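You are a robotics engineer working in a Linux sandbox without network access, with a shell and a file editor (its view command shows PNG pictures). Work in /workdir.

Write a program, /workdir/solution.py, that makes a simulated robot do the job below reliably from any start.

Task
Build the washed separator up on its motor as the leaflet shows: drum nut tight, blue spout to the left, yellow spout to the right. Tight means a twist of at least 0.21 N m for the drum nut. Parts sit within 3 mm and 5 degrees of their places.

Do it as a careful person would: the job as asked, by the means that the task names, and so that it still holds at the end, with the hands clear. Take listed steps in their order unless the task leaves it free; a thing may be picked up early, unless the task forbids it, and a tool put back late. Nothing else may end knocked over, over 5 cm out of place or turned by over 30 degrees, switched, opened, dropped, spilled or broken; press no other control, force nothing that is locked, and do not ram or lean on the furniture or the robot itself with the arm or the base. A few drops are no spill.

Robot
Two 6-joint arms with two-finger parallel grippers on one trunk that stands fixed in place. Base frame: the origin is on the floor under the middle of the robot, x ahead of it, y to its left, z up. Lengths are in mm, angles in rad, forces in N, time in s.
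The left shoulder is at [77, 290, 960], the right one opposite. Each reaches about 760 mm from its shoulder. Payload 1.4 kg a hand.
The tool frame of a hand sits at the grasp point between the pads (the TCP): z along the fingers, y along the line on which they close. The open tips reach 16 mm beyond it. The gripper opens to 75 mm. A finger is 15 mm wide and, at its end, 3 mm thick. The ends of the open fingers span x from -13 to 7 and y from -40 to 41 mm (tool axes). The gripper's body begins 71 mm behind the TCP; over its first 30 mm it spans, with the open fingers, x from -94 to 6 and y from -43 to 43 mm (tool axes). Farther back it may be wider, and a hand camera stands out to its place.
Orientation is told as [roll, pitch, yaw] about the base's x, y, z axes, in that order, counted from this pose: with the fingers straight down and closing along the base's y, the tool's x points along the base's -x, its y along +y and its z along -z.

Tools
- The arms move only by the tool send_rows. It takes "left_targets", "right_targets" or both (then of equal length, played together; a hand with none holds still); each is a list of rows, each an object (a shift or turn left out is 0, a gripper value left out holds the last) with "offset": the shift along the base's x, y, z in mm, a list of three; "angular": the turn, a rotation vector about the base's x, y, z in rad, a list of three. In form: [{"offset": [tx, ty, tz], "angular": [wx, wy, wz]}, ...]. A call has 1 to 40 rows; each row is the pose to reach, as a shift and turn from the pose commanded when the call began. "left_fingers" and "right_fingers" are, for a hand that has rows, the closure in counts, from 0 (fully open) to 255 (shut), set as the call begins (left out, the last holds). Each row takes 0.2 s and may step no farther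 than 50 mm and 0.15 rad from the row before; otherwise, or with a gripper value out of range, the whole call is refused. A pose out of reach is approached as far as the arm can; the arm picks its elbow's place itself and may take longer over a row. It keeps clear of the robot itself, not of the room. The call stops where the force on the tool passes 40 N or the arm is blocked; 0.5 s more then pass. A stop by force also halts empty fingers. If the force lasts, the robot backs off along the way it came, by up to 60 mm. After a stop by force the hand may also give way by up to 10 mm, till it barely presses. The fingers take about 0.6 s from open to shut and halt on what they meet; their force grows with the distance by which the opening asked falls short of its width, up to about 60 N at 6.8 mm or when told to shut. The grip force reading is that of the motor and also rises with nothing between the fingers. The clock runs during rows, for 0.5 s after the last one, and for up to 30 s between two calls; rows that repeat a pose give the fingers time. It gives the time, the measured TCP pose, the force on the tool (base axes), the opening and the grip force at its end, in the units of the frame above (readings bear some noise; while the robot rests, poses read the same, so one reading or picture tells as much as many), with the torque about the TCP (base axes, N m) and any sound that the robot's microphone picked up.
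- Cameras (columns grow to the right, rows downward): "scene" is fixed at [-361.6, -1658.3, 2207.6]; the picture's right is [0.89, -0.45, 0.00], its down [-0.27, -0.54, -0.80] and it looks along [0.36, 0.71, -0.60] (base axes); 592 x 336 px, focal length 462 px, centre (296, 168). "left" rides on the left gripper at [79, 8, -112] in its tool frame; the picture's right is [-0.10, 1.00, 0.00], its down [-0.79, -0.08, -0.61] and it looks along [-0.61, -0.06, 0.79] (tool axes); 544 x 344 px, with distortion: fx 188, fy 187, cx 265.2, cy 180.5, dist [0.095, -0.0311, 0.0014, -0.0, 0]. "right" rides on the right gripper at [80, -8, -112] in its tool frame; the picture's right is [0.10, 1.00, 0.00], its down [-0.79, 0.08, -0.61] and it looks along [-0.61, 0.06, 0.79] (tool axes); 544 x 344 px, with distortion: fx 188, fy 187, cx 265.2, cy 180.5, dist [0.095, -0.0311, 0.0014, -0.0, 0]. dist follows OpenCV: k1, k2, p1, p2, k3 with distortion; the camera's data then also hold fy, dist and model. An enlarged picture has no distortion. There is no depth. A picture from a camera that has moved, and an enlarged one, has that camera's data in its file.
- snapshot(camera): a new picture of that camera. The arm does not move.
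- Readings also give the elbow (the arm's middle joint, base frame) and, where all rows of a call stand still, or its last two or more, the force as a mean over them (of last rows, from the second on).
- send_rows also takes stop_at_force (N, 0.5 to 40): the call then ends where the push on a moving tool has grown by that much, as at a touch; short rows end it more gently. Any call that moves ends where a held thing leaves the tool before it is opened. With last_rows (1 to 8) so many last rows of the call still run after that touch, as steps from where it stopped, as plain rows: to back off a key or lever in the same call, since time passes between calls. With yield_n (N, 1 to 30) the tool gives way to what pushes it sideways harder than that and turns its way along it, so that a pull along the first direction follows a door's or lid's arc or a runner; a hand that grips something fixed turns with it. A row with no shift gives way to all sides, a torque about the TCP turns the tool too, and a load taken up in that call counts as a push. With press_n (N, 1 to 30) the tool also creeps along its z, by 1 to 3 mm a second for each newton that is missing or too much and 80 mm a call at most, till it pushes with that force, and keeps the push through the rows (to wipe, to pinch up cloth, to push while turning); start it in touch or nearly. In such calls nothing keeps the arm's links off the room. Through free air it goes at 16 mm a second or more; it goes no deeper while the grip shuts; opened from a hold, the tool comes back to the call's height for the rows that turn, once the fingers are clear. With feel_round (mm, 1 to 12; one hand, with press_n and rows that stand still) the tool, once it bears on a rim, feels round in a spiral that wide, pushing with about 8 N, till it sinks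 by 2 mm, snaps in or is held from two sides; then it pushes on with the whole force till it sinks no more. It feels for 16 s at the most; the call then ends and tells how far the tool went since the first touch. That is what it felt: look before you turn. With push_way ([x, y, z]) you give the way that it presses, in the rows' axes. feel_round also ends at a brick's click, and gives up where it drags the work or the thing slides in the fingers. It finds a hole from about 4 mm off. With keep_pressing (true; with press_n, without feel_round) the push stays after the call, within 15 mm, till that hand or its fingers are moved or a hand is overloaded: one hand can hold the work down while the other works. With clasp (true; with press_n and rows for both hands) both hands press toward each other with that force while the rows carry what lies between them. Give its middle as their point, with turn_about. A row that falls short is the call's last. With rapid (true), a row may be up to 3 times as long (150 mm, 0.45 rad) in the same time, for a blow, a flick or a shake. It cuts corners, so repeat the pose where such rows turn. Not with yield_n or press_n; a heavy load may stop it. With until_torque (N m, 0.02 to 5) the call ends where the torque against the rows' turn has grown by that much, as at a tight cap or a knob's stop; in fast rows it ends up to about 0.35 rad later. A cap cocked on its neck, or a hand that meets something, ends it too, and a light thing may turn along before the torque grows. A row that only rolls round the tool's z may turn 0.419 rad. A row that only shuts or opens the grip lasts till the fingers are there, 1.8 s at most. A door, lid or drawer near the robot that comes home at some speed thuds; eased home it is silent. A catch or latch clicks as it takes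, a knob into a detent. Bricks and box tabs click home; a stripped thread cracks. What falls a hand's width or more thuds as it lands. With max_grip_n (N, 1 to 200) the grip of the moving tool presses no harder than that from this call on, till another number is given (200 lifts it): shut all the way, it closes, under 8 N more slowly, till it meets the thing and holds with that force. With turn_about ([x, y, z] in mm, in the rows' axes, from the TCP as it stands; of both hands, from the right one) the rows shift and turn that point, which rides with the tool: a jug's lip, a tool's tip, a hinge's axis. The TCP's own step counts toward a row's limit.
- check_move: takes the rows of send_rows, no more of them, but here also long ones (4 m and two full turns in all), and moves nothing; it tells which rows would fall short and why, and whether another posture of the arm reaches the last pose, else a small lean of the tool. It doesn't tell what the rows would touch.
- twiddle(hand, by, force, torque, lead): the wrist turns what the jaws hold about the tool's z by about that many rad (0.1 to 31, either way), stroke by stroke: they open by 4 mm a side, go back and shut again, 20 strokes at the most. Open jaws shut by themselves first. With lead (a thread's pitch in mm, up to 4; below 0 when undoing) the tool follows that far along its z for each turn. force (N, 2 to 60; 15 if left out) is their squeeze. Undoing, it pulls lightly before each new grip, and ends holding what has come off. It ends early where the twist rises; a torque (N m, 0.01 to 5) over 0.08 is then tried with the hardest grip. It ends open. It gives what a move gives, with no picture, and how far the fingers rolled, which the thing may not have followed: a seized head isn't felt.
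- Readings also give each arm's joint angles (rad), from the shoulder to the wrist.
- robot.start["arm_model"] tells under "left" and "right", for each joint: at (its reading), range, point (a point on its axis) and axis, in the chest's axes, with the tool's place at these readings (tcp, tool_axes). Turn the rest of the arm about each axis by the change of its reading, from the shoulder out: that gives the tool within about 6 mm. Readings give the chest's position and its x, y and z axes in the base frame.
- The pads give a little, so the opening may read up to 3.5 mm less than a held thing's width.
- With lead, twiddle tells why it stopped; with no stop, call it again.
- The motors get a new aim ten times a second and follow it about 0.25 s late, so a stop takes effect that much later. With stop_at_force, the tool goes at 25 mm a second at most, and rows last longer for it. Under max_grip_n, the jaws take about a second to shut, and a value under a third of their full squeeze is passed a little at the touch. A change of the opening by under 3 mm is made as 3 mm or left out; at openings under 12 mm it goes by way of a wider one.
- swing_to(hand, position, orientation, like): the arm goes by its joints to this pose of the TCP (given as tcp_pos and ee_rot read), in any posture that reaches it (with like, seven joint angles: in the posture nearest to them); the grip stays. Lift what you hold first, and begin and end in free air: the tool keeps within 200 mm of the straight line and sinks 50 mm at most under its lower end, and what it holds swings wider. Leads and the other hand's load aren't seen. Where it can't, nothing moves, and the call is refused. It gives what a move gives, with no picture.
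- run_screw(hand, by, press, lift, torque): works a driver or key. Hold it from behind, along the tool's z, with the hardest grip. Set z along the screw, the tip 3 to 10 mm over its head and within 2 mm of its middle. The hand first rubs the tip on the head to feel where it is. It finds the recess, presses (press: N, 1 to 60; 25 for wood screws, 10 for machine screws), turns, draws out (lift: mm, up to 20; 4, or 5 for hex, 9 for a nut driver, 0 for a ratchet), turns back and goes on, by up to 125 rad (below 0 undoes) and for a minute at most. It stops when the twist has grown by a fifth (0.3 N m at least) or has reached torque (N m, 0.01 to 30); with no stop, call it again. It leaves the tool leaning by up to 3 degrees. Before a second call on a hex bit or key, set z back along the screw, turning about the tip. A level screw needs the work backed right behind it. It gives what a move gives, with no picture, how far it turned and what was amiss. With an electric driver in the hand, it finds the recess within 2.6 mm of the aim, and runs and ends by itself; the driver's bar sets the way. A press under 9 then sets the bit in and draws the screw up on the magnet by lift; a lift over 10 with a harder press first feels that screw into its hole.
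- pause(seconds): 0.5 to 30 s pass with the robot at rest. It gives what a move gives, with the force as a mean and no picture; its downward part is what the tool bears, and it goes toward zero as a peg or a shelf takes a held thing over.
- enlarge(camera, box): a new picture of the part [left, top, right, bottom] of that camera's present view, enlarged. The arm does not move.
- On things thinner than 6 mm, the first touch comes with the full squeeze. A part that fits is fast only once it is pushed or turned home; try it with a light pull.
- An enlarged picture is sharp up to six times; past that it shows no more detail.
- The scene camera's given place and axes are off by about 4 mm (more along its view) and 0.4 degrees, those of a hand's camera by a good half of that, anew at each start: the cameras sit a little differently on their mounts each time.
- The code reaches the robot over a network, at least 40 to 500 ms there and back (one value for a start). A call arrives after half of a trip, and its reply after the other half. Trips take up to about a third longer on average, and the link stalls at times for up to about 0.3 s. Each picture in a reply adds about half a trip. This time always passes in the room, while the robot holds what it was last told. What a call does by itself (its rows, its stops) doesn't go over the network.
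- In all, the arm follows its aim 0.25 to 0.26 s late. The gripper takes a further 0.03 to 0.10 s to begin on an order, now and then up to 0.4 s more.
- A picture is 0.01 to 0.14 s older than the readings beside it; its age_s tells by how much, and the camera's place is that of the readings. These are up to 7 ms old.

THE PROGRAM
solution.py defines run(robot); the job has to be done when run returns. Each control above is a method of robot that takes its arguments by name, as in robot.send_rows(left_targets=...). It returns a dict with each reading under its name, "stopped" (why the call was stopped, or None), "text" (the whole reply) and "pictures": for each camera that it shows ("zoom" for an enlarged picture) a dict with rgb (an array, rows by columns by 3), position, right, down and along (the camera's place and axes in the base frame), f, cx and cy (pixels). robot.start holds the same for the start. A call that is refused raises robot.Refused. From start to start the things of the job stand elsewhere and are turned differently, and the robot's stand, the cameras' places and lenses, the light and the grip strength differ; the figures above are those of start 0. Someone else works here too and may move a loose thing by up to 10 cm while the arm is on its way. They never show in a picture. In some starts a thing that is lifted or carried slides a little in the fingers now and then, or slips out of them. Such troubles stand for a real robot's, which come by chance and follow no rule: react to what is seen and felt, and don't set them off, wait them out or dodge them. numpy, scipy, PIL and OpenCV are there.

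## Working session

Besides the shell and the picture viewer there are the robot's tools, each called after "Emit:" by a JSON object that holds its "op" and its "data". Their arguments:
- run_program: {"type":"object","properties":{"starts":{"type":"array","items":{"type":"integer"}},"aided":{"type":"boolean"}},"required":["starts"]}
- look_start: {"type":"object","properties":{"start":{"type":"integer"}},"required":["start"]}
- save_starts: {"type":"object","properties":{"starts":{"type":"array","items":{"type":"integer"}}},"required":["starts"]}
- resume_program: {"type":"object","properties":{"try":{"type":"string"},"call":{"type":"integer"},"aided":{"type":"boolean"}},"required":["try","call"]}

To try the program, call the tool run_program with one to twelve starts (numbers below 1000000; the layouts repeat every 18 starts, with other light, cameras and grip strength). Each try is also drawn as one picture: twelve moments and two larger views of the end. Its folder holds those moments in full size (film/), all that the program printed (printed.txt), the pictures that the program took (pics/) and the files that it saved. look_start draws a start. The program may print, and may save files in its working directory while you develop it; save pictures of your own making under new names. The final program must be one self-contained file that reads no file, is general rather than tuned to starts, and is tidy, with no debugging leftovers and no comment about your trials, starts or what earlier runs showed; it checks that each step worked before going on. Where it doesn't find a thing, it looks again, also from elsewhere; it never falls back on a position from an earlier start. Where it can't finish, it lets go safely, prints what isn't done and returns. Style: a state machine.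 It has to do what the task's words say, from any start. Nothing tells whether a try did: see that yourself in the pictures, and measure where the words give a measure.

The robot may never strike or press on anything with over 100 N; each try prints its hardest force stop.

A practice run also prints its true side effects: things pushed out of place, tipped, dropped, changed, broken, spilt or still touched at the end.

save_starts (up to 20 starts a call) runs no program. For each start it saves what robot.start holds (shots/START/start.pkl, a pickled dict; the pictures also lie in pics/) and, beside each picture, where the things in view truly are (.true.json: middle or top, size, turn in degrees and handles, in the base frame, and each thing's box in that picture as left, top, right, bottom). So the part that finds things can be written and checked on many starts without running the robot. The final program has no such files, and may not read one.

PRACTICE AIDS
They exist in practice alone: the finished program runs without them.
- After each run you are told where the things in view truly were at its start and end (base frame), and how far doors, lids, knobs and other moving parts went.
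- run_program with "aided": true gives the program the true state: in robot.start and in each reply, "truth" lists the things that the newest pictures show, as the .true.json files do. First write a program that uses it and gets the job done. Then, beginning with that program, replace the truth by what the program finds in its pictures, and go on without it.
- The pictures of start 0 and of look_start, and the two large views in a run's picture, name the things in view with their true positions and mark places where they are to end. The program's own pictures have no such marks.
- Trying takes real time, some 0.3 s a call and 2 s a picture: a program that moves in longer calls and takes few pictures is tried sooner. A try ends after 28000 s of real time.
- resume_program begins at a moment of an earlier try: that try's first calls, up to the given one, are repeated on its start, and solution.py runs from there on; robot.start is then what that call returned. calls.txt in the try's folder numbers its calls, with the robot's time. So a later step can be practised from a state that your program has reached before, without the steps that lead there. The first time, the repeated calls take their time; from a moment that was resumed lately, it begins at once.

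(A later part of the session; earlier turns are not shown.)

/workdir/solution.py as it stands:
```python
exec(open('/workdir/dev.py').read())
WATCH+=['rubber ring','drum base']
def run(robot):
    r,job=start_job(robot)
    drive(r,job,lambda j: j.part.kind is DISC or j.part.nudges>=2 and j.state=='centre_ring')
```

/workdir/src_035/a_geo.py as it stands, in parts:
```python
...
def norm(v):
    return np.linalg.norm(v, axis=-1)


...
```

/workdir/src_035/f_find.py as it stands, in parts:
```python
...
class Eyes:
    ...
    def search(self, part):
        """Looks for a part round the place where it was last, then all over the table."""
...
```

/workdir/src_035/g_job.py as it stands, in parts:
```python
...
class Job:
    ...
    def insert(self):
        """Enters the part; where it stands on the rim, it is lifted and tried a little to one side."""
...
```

View /workdir/v/a.png

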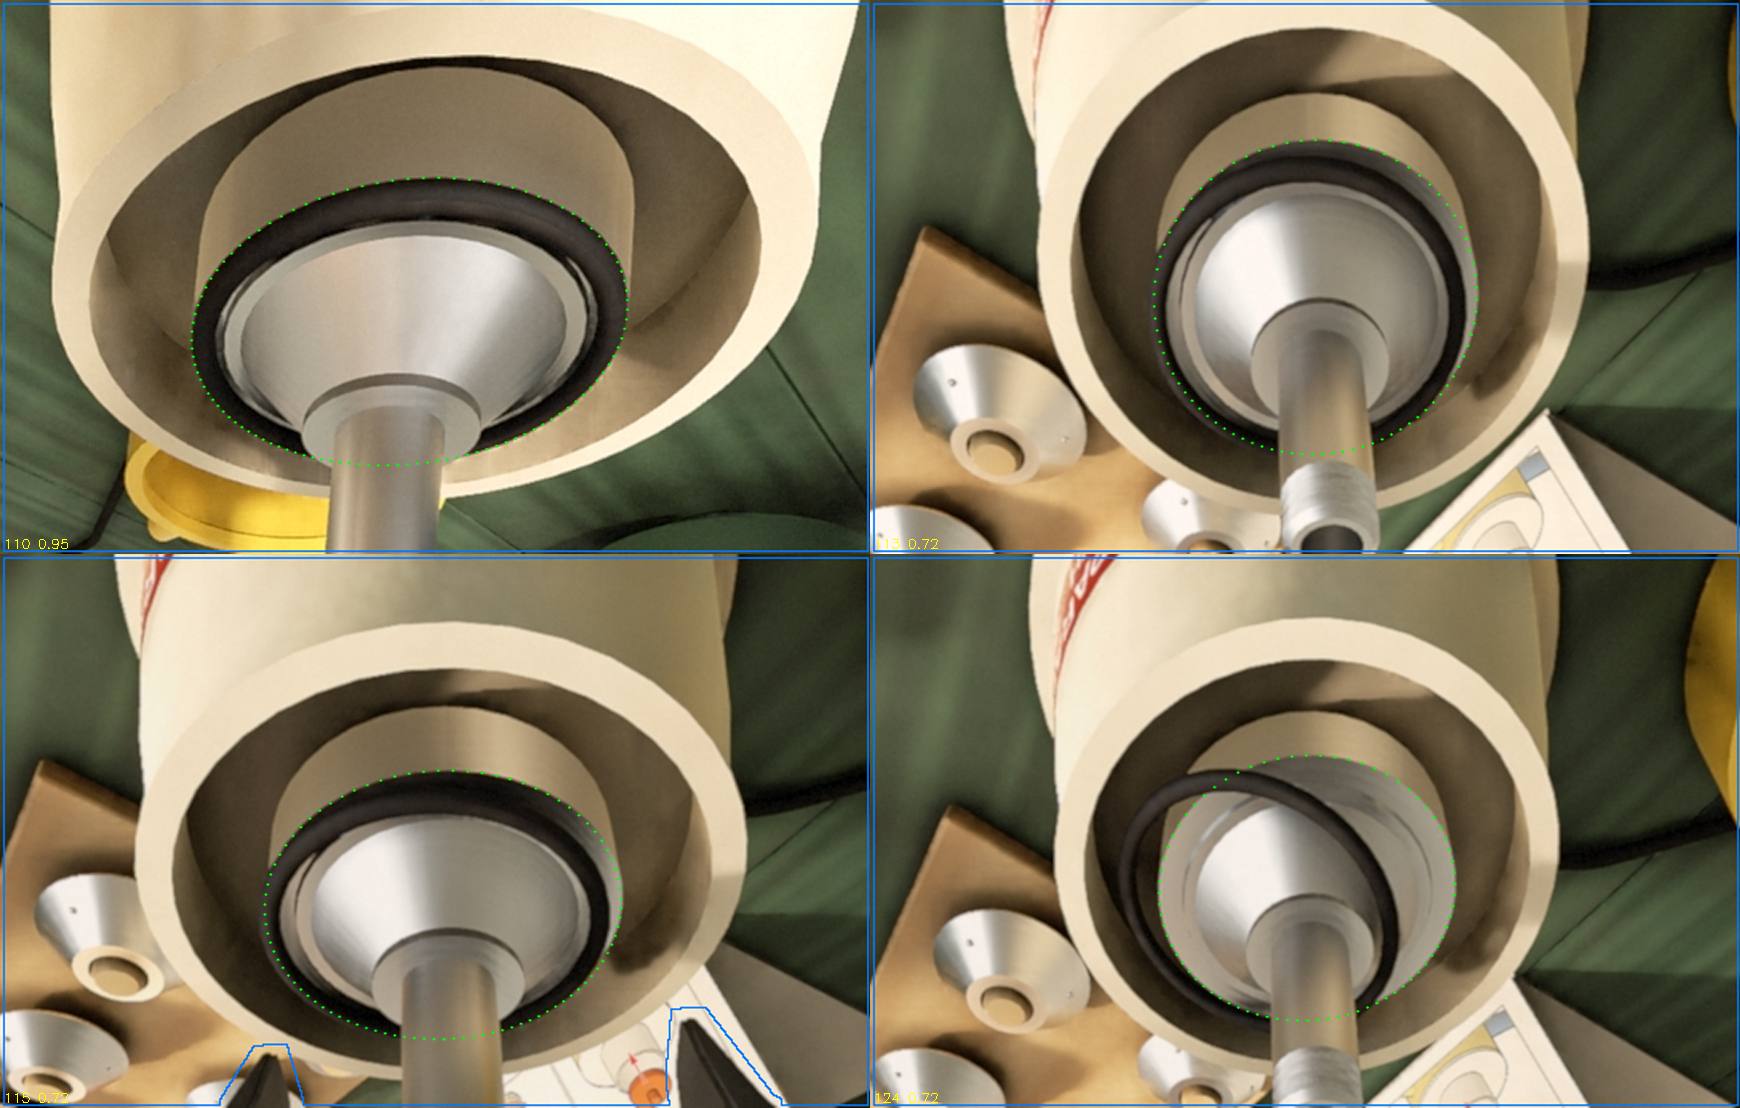

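```bash
cd /workdir; python3 - <<'E'
import glob,re,os,numpy as np
np.set_printoptions(precision=1,suppress=True,linewidth=200)
for d in sorted(glob.glob('runs/03[46]_*')):
    L=open(d+'/log.txt').read().split('\n'); L=[l for l in L if '      T ' not in l]
    st={'l':[],'r':[]}
    for i,l in enumerate(L):
        if 'at mouth' in l:
            k=i-1; P=[]
            while re.search(r'send_rows . 2  ->',L[k]): P.insert(0,L[k]); k-=1
            P.insert(0,L[k]); h=re.search(r'send_rows (.)',L[k])
            if not h: continue
            p=np.array([re.search(r'-> \[(.*?)\]',x).group(1).split(',') for x in P],float)
            e=np.array(re.search(r'mouth \[(.*?)\]',l).group(1).split(),float)
            E=p-p[-1]+e; s=np.diff(E,axis=0)
            ratios=[-(s[j]@E[j])/(E[j]@E[j]) for j in range(len(s))]
            st[h[1]].append((len(s),np.hypot(*e[:2]),np.linalg.norm(E[0]),ratios))
    out=d[5:]
    for h,x in st.items():
        if x: r=np.concatenate([a[3] for a in x]); out+=f' | {h} n{len(x)} iters {np.mean([a[0] for a in x]):.1f} five {np.mean([a[0]==5 for a in x]):.2f} start {np.mean([a[2] for a in x]):.1f} end {np.mean([a[1] for a in x]):.2f}/{np.max([a[1] for a in x]):.2f} gain {np.percentile(r,(10,50,90)) if len(r) else 0}'
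    print(out)
E
grep -h "   hover" runs/034_*/log.txt | wc -l;  grep -h -B8 -A3 "== release \(float b\|milk plug\)" runs/034_start4[04]/log.txt | sed 's/ [a-z]* joints allow.*//; s/ F .*//' | cut -c1-150
```

```text
034_start36 | l n28 iters 0.9 five 0.00 start 2.1 end 0.50/0.85 gain [0.5 0.9 1.5] | r n15 iters 1.7 five 0.07 start 3.2 end 0.40/0.86 gain [0.7 1.2 2.3]
034_start37 | l n13 iters 1.4 five 0.00 start 2.5 end 0.54/0.91 gain [0.3 0.9 1.6] | r n5 iters 2.0 five 0.20 start 3.5 end 0.75/0.92 gain [0.2 0.7 1.4]
034_start38 | l n12 iters 1.6 five 0.00 start 2.3 end 0.38/0.56 gain [0.4 1.1 2.3] | r n11 iters 1.5 five 0.00 start 3.2 end 0.46/0.86 gain [0.  1.  1.6]
034_start39 | l n12 iters 0.8 five 0.00 start 2.0 end 0.45/0.91 gain [0.4 0.7 1.6] | r n14 iters 1.6 five 0.07 start 3.4 end 0.46/0.72 gain [0.1 1.1 1.5]
034_start40 | r n18 iters 0.9 five 0.06 start 1.9 end 0.48/0.88 gain [0.4 0.8 2. ]
034_start44 | l n15 iters 1.3 five 0.00 start 2.0 end 0.49/0.87 gain [0.1 0.6 1.4] | r n4 iters 2.5 five 0.25 start 4.2 end 0.61/0.82 gain [0.3 1.1 1.7]
034_start46 | l n15 iters 0.7 five 0.00 start 1.9 end 0.55/0.96 gain [0.2 0.8 1.1] | r n4 iters 1.8 five 0.25 start 3.1 end 0.60/0.74 gain [0.3 1.1 2.3]
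034_start47 | l n10 iters 1.0 five 0.10 start 2.0 end 0.51/1.05 gain [0.3 0.8 1.2] | r n11 iters 0.9 five 0.00 start 2.6 end 0.44/0.57 gain [0.7 1.4 2.2]
034_start48 | l n14 iters 1.0 five 0.07 start 2.3 end 0.47/0.91 gain [0.2 0.9 1.8] | r n8 iters 1.1 five 0.12 start 2.9 end 0.65/0.88 gain [0.5 1.  1.8]
034_start51 | l n12 iters 0.8 five 0.00 start 2.5 end 0.48/0.97 gain [0.4 1.  1.4] | r n12 iters 2.2 five 0.00 start 4.7 end 0.48/0.77 gain [0.2 1.  1.5]
034_start52 | l n18 iters 1.6 five 0.17 start 2.2 end 0.61/2.13 gain [-0.   0.8  1.9] | r n13 iters 1.2 five 0.00 start 3.7 end 0.48/0.93 gain [0.2 1.  1.6]
034_start53 | l n13 iters 0.8 five 0.00 start 1.7 end 0.47/0.92 gain [-0.   0.8  1.2] | r n9 iters 1.7 five 0.00 start 4.2 end 0.45/0.66 gain [0.3 1.3 1.6]
036_start109 | l n1 iters 1.0 five 0.00 start 2.7 end 0.59/0.59 gain [1.7 1.7 1.7] | r n1 iters 4.0 five 0.00 start 1.9 end 0.28/0.28 gain [1.3 1.7 2.4]
269
[589 1150s]     send_rows r 3  -> [545.2, -197.1, 950.9]
[590 1151s]     send_rows r 2  -> [544.2, -196.2, 949.6]
[591 1153s]     send_rows r 2  -> [542.8, -196.5, 948.6]
[592 1154s]     send_rows r 2  -> [543.7, -196.9, 952.7]
[593 1155s]     send_rows r 2  -> [543.7, -196.6, 950.3]
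[593 1155s]    hover [0.14 0.5  0.25]
[594 1157s]     send_rows r 3  -> [543.4, -196.9, 947.4]
[594 1157s]    inserted 5 [-0.18  0.29  0.36]
[594 1157s] == release float believed [ 543.9 -198.9  916.3] true [544.0, -198.0, 927.0] z[916.0, 939.0] tilt 1 yaw -150.0
[595 1158s]     send_rows r 1 {'right_fingers': 173} -> [543.4, -196.9, 946.5]
[596 1160s]     send_rows r 5  -> [543.6, -196.4, 974.8]
[596 1160s] == check float believed [ 544.  -199.2  910.9] true [544.0, -197.0, 922.0] z[911.0, 933.0] tilt 0 yaw -149.0
--
[647 1264s]    hover [-0.23  0.15 -1.  ]
[648 1265s]     send_rows r 3  -> [539.2, -198.3, 1058.0]
[648 1265s]    at mouth [ 0.38  0.28 -0.69]
[649 1267s]     send_rows r 5  -> [539.5, -198.2, 1043.8]
[649 1267s]    inserted 9.0 [ 0.71  0.27 -0.86]
[649 1267s] == seat milk plug believed [ 544.3 -199.2  947.5] true [545.0, -197.0, 993.0] z[948.0, 1038.0] tilt 1 yaw -84.0
[650 1269s]     send_rows r 4  -> [539.1, -197.5, 1036.1]
[650 1269s]    inserted 0 [0.32 0.91 0.43]
[650 1269s] == release milk plug believed [ 544.2 -198.5  939.8] true [545.0, -197.0, 985.0] z[940.0, 1031.0] tilt 1 yaw -84.0
[651 1270s]     send_rows r 1 {'right_fingers': 126} -> [539.0, -197.5, 1035.9]
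[652 1272s]     send_rows r 5  -> [540.3, -197.7, 1064.9]
[652 1272s] == check milk plug believed [ 543.7 -199.1  939.3] true [545.0, -198.0, 985.0] z[940.0, 1030.0] tilt 0 yaw -84.0
--
[581 1026s] == seat float believed [545.  148.7 934.7] true [544.0, 151.0, 946.0] z[935.0, 957.0] tilt 1 yaw -102.0
[582 1028s]     send_rows l 6  -> [542.6, 154.2, 932.3]
[582 1028s]    inserted 4 [-0.08 -0.93  1.19]
[583 1030s]     send_rows l 3  -> [542.2, 154.5, 933.2]
[584 1031s]     send_rows l 2  -> [542.9, 155.3, 936.5]
[584 1031s]    hover [ 0.01 -0.47  1.39]
[585 1032s]     send_rows l 3  -> [543.4, 155.1, 935.2]
[585 1032s]    inserted 5 [ 0.5  -0.63  3.13]
[585 1032s] == release float believed [545.3 148.6 919.5] true [544.0, 150.0, 931.0] z[920.0, 942.0] tilt 1 yaw -102.0
[586 1034s]     send_rows l 1 {'left_fingers': 173} -> [543.4, 155.2, 935.2]
[587 1035s]     send_rows l 5  -> [542.2, 152.3, 963.5]
[587 1035s] == check float believed [544.8 149.3 911.4] true [542.0, 149.0, 922.0] z[911.0, 933.0] tilt 0 yaw -102.0
--
[624 1095s]    hover [ 0.06  0.26 -1.9 ]
[625 1096s]     send_rows l 3  -> [540.7, 157.4, 1044.3]
[625 1096s]    at mouth [-0.16  0.28 -1.25]
[626 1098s]     send_rows l 5  -> [540.7, 157.4, 1031.3]
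[626 1098s]    inserted 9.0 [-0.01  0.27 -0.22]
[626 1098s] == seat milk plug believed [542.6 150.3 948.7] true [545.0, 151.0, 994.0] z[949.0, 1039.0] tilt 0 yaw -40.0
[627 1099s]     send_rows l 4  -> [540.5, 157.3, 1022.9]
[627 1099s]    inserted 0 [-0.15  0.25  0.51]
[627 1099s] == release milk plug believed [543.  150.1 940.5] true [545.0, 151.0, 985.0] z[940.0, 1030.0] tilt 0 yaw -40.0
[628 1100s]     send_rows l 1 {'left_fingers': 126} -> [540.6, 157.6, 1022.9]
[629 1102s]     send_rows l 5  -> [540.5, 157.3, 1052.1]
[629 1102s] == check milk plug believed [543.4 149.9 940. ] true [545.0, 151.0, 985.0] z[940.0, 1030.0] tilt 0 yaw -40.0
```

```bash
cd /workdir; a=$(grep -n "plan dividing" runs/034_start52/log.txt | head -1 | cut -d: -f1); b=$(grep -n "== choose dividing" runs/034_start52/log.txt | tail -1 | cut -d: -f1); sed -n "$a,${b}p" runs/034_start52/log.txt | grep -v "send_rows\|   hover" | cut -c1-170 | head -70; grep -h "plan dividing" runs/03[34]_*/log.txt | cut -d' ' -f3- | tr '\n' ';'
```

```text
[271 433s] plan dividing disc right 0 (15, 52) (45, 52) 2.4 
[271 433s] == approach dividing disc believed [ 572.8 -186.4  748.6] true [572.0, -186.0, 763.0] z[750.0, 777.0] tilt 0 yaw -92.0
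[274 442s]   fit DIVIDER sup 0.97 col 0.96 n 304 at [ 571.8 -186.6  749.3] d [-1.1 -0.3  0.7] tilt [-0.3  0.1] sd [0.15 0.06 0.07]
[276 444s]   fit DIVIDER sup 0.93 col 0.27 n 374 at [ 571.7 -186.9  749. ] d [-0.  -0.3 -0.4] tilt [-0.1  0.1] sd [0.14 0.05 0.03]
[276 444s] == grasp dividing disc believed [ 571.7 -186.9  749. ] true [572.0, -186.0, 763.0] z[750.0, 777.0] tilt 0 yaw -92.0
[279 450s] == carry dividing disc believed [ 572.6 -186.4  780. ] true [573.0, -186.0, 794.0] z[781.0, 808.0] tilt 0 yaw -92.0
[280 454s] == align dividing disc believed [547.8 149.6 921.7] true [548.0, 150.0, 936.0] z[922.0, 950.0] tilt 0 yaw -63.0
[282 454s]   fit DIVIDER sup 0.95 col 0.41 n 162 at [548.6 150.6 922.2] d [-0.2 -0.1 -0.1] tilt [-0.7 -0.1] sd [0.25 0.27 0.06]
[282 454s]    held dividing disc 0.95 [-0.22  0.07  0.13] [-0.67 -0.13]
[282 454s]   fit STACK sup 0.93 col 0.75 n 553 at [545.5 150.  728.5] d [ 0.  -0.3 -0.1] tilt [0.5 0.6] sd [0.24 0.27 0.12]
[282 454s]    axis [ 1.34  1.45 -0.09]
[282 454s] == insert dividing disc believed [548.6 150.6 922.2] true [548.0, 150.0, 936.0] z[922.0, 950.0] tilt 0 yaw -63.0
[285 459s]    at mouth [0.12 0.03 1.63]
[286 461s]    inserted 22.0 [2.74 2.46 9.45]
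[288 464s]    at mouth [0.27 0.03 2.24]
[289 465s]    inserted 22.0 [2.78 2.96 9.66]
[291 468s]    at mouth [ 0.04 -0.39 -1.77]
[292 470s]    inserted 22.0 [ 4.53  5.14 10.87]
[294 473s]    at mouth [-0.57 -0.55 -0.18]
[295 474s]    inserted 22.0 [2.59 2.45 6.43]
[297 477s]    at mouth [-0.14 -0.92 -0.71]
[298 479s]    inserted 22.0 [3.31 2.65 9.65]
[299 481s]    at mouth [ 0.49 -0.11 -2.13]
[300 482s]    inserted 22.0 [2.36 2.3  8.86]
[302 485s]    at mouth [-0.43 -0.01 -1.82]
[303 487s]    inserted 22.0 [2.51 3.21 9.34]
[306 491s]    at mouth [-0.11 -0.42 -0.98]
[307 493s]    inserted 22.0 [0.6  0.65 5.36]
[311 498s]    at mouth [0.49 0.24 0.69]
[312 500s]    inserted 22.0 [ 4.35  4.01 11.  ]
[312 500s] TROUBLE the dividing disc does not go in
[312 500s] == recover dividing disc believed [555.7 160.5 886.8] true [556.0, 160.0, 901.0] z[887.0, 915.0] tilt 1 yaw -62.0
[313 502s] == carry dividing disc believed [556.2 161.8 919.2] true [556.0, 162.0, 932.0] z[918.0, 947.0] tilt 1 yaw -62.0
[314 503s] == align dividing disc believed [553.3 156.8 921.1] true [554.0, 156.0, 936.0] z[922.0, 949.0] tilt 0 yaw -68.0
[316 503s]   fit DIVIDER sup 0.91 col 0.38 n 162 at [554.3 157.5 921.9] d [-0.1 -0.2  0. ] tilt [ 0.1 -0. ] sd [0.29 0.26 0.06]
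[316 503s]    held dividing disc 0.91 [-0.12 -0.03  0.16] [ 0.07 -0.05]
[316 503s]   fit STACK sup 0.87 col 0.70 n 434 at [545.7 150.8 728.5] d [ 0.3  0.5 -0.1] tilt [0.5 0.5] sd [0.29 0.29 0.17]
[316 503s]    axis [ 1.73  1.72 -0.1 ]
[316 503s] == insert dividing disc believed [554.3 157.5 921.9] true [554.0, 156.0, 936.0] z[922.0, 949.0] tilt 0 yaw -68.0
[320 510s]    at mouth [-0.37  0.01 -0.17]
[321 512s]    inserted 22.0 [3.21 4.18 9.63]
[322 514s]    at mouth [ 0.13  0.64 -0.08]
[323 515s]    inserted 22.0 [-1.11 -0.12 -0.13]
[323 515s] == seat dividing disc believed [543.8 150.1 875.3] true [545.0, 150.0, 889.0] z[875.0, 903.0] tilt 1 yaw -68.0
[324 517s]    inserted 0 [-0.56 -0.45  2.48]
[324 517s] == release dividing disc believed [544.5 149.9 856. ] true [545.0, 151.0, 871.0] z[857.0, 884.0] tilt 0 yaw -68.0
[326 520s] == check dividing disc believed [545.1 150.3 853.5] true [545.0, 150.0, 868.0] z[855.0, 882.0] tilt 0 yaw -68.0
[327 520s]   fit DIVIDER sup 0.93 col 0.83 n 247 at [545.7 150.2 854.8] d [ 0.6 -0.1  1.4] tilt [-0.3 -0.3] sd [0.12 0.11 0.07]
[327 520s]   fit STACK sup 0.89 col 0.92 n 928 at [545.  149.  728.9] d [-0.4 -1.3  0.3] tilt [0.7 0.6] sd [0.23 0.22 0.09]
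[327 520s]    sits dividing disc [-0.84 -0.21  0.97] 0.4 0.0 0.93 247
[327 520s] == choose dividing disc believed [545.4 150.3 853.6] true [545.0, 150.0, 868.0] z[855.0, 882.0] tilt 0 yaw -68.0
plan dividing disc left 0 (-38, 44) (-15, 44) 1.9 ;plan dividing disc right 0 (7, 44) (37, 44) 1.8 ;plan dividing disc right 0 (-15, 24) (22, 24) 1.1 ;plan dividing disc right 0 (15, 48) (45, 48) 2.0 ;plan dividing disc right 0 (7, 48) (37, 48) 2.0 ;plan dividing disc left 0 (-22, 28) (-22, 28) 1.2 ;plan dividing disc right 0 (7, 48) (37, 48) 2.0 ;plan dividing disc left 0 (-22, 24) (-22, 24) 1.1 ;plan dividing disc right 0 (-8, 52) (45, 52) 2.6 ;plan dividing disc right 0 (7, 52) (37, 52) 2.2 ;plan dividing disc right 0 (0, 48) (37, 48) 2.0 ;plan dividing disc right 0 (7, 48) (37, 48) 2.0 ;plan dividing disc right 0 (7, 48) (37, 48) 2.0 ;plan dividing disc right 0 (7, 48) (37, 48) 2.0 ;plan dividing disc right 0 (-22, 28) (15, 28) 1.2 ;plan dividing disc right 0 (15, 32) (15, 32) 1.5 ;plan dividing disc right 0 (15, 52) (45, 52) 2.2 ;plan dividing disc right 0 (15, 48) (45, 48) 2.0 ;plan dividing disc right 0 (7, 48) (37, 48) 2.0 ;plan dividing disc right 0 (7, 48) (37, 48) 2.0 ;plan dividing disc right 0 (7, 48) (37, 48) 2.0 ;plan dividing disc right 0 (15, 52) (45, 52) 2.4 ;plan dividing disc right 0 (15, 48) (45, 48) 2.0 ;
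```

View /workdir/runs/035_start106/film.png

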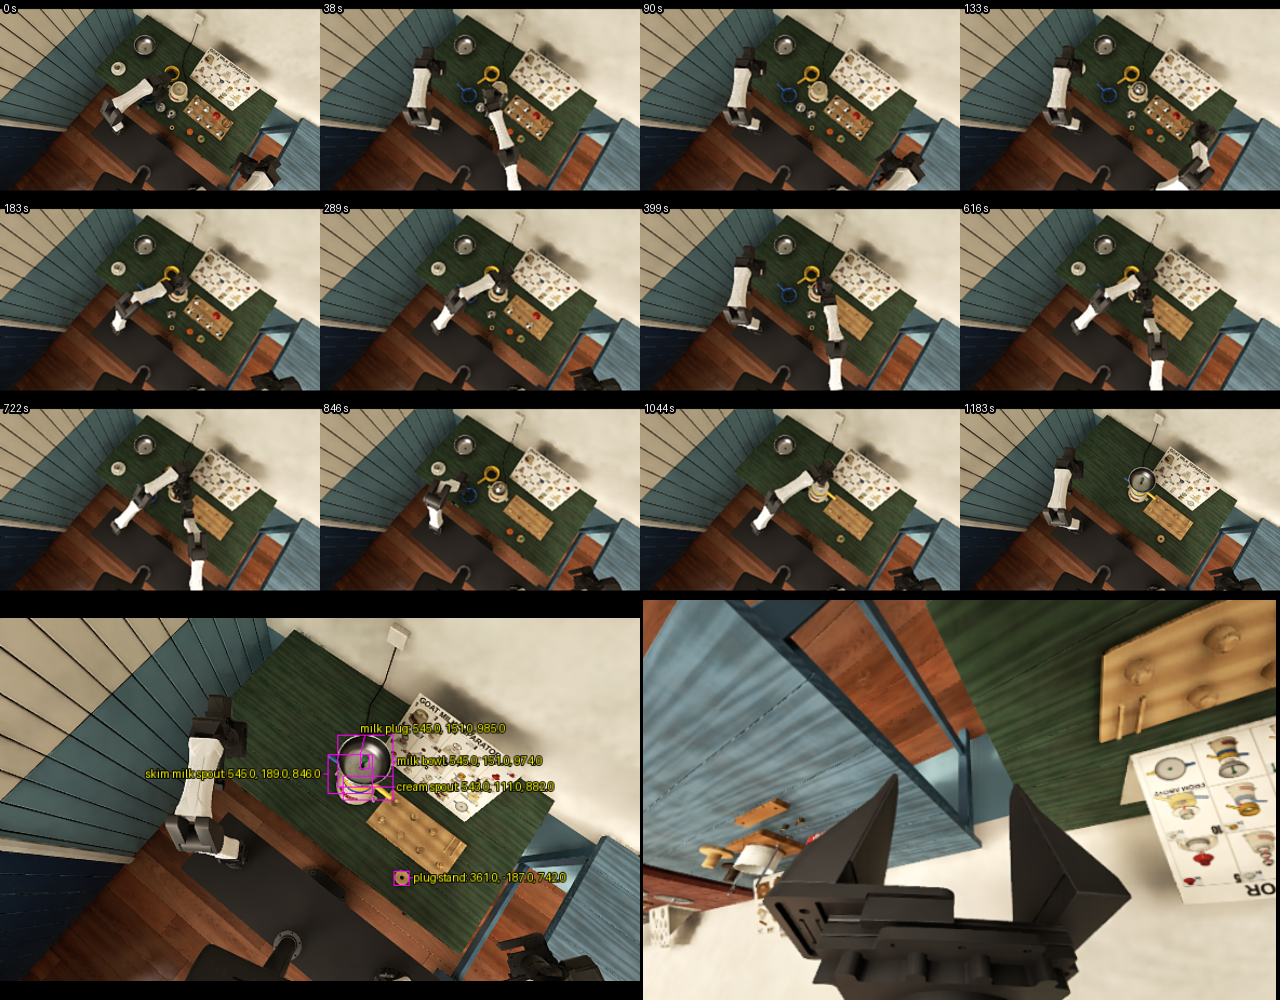

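```bash
cd /workdir; ls; wc -l src/*.py; diff -r src src_035 && echo same; cat build.py
```

```text
__pycache__
al.py
al2.py
ax.py
ax2.py
bias.py
body.pkl
body.py
build.py
bw.pkl
bw.py
bw2.py
bw3.py
bw_poses.pkl
cal1.py
cal2.py
cal3.py
dev.py
dev_solution.py
ds.py
e34.py
e34b.py
e34c.py
e35.py
e35b.py
ed.py
f1.py
f2.py
final.py
fl.py
fl2.py
geom.py
gm.py
h1.py
kin.py
lg.sh
lib.py
m1.py
m2.py
m3.py
meas.py
mk2.py
mock.py
mont.py
mt.py
mt2.py
nut.sh
o1.py
p1.py
p2.py
p3.py
p4.py
pics
pl.py
q1.py
r1.py
resume.json
rs.py
rt.py
runs
se.py
shots
solution.py
src
src_032
src_033
src_034
src_035
st.py
start0
t1.py
t2.py
t3.py
t4.py
t5.py
t6.py
t7.py
t8.py
t9.py
tb.py
v
vis.py
   161 src/a_geo.py
   394 src/b_vis.py
   158 src/ba_parts.py
   119 src/c_cal.py
   233 src/d_arm.py
   351 src/e_plan.py
   264 src/f_find.py
   569 src/g_job.py
  2249 total
same
import glob,re,sys
HEAD='''"""Builds the washed cream separator up on its motor, in the order of the leaflet.

The hands' cameras find the parts and, along the way, measure how far the soft arms are from their
readings. Each part is taken, measured in the hand over its seat, put in and looked at again. For the
drum nut one hand holds the drum while the other turns the nut till the twist stays high.
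The class Job is the state machine.
"""
'''
s=HEAD+''.join(open(f).read() for f in sorted(glob.glob('/workdir/src/[a-y]*.py')))
s=re.sub(r'(?m)^ +log\(.*\n','',s)
s+='''

def run(robot):
    job = Job(robot)
    while job.state:
        job.step()
'''
compile(s,'solution.py','exec')
assert 'truth' not in s
open(sys.argv[1] if len(sys.argv)>1 else '/workdir/solution.py','w').write(s)
print(len(s.split('\n')),'lines; longest',max(map(len,s.split('\n'))))
```

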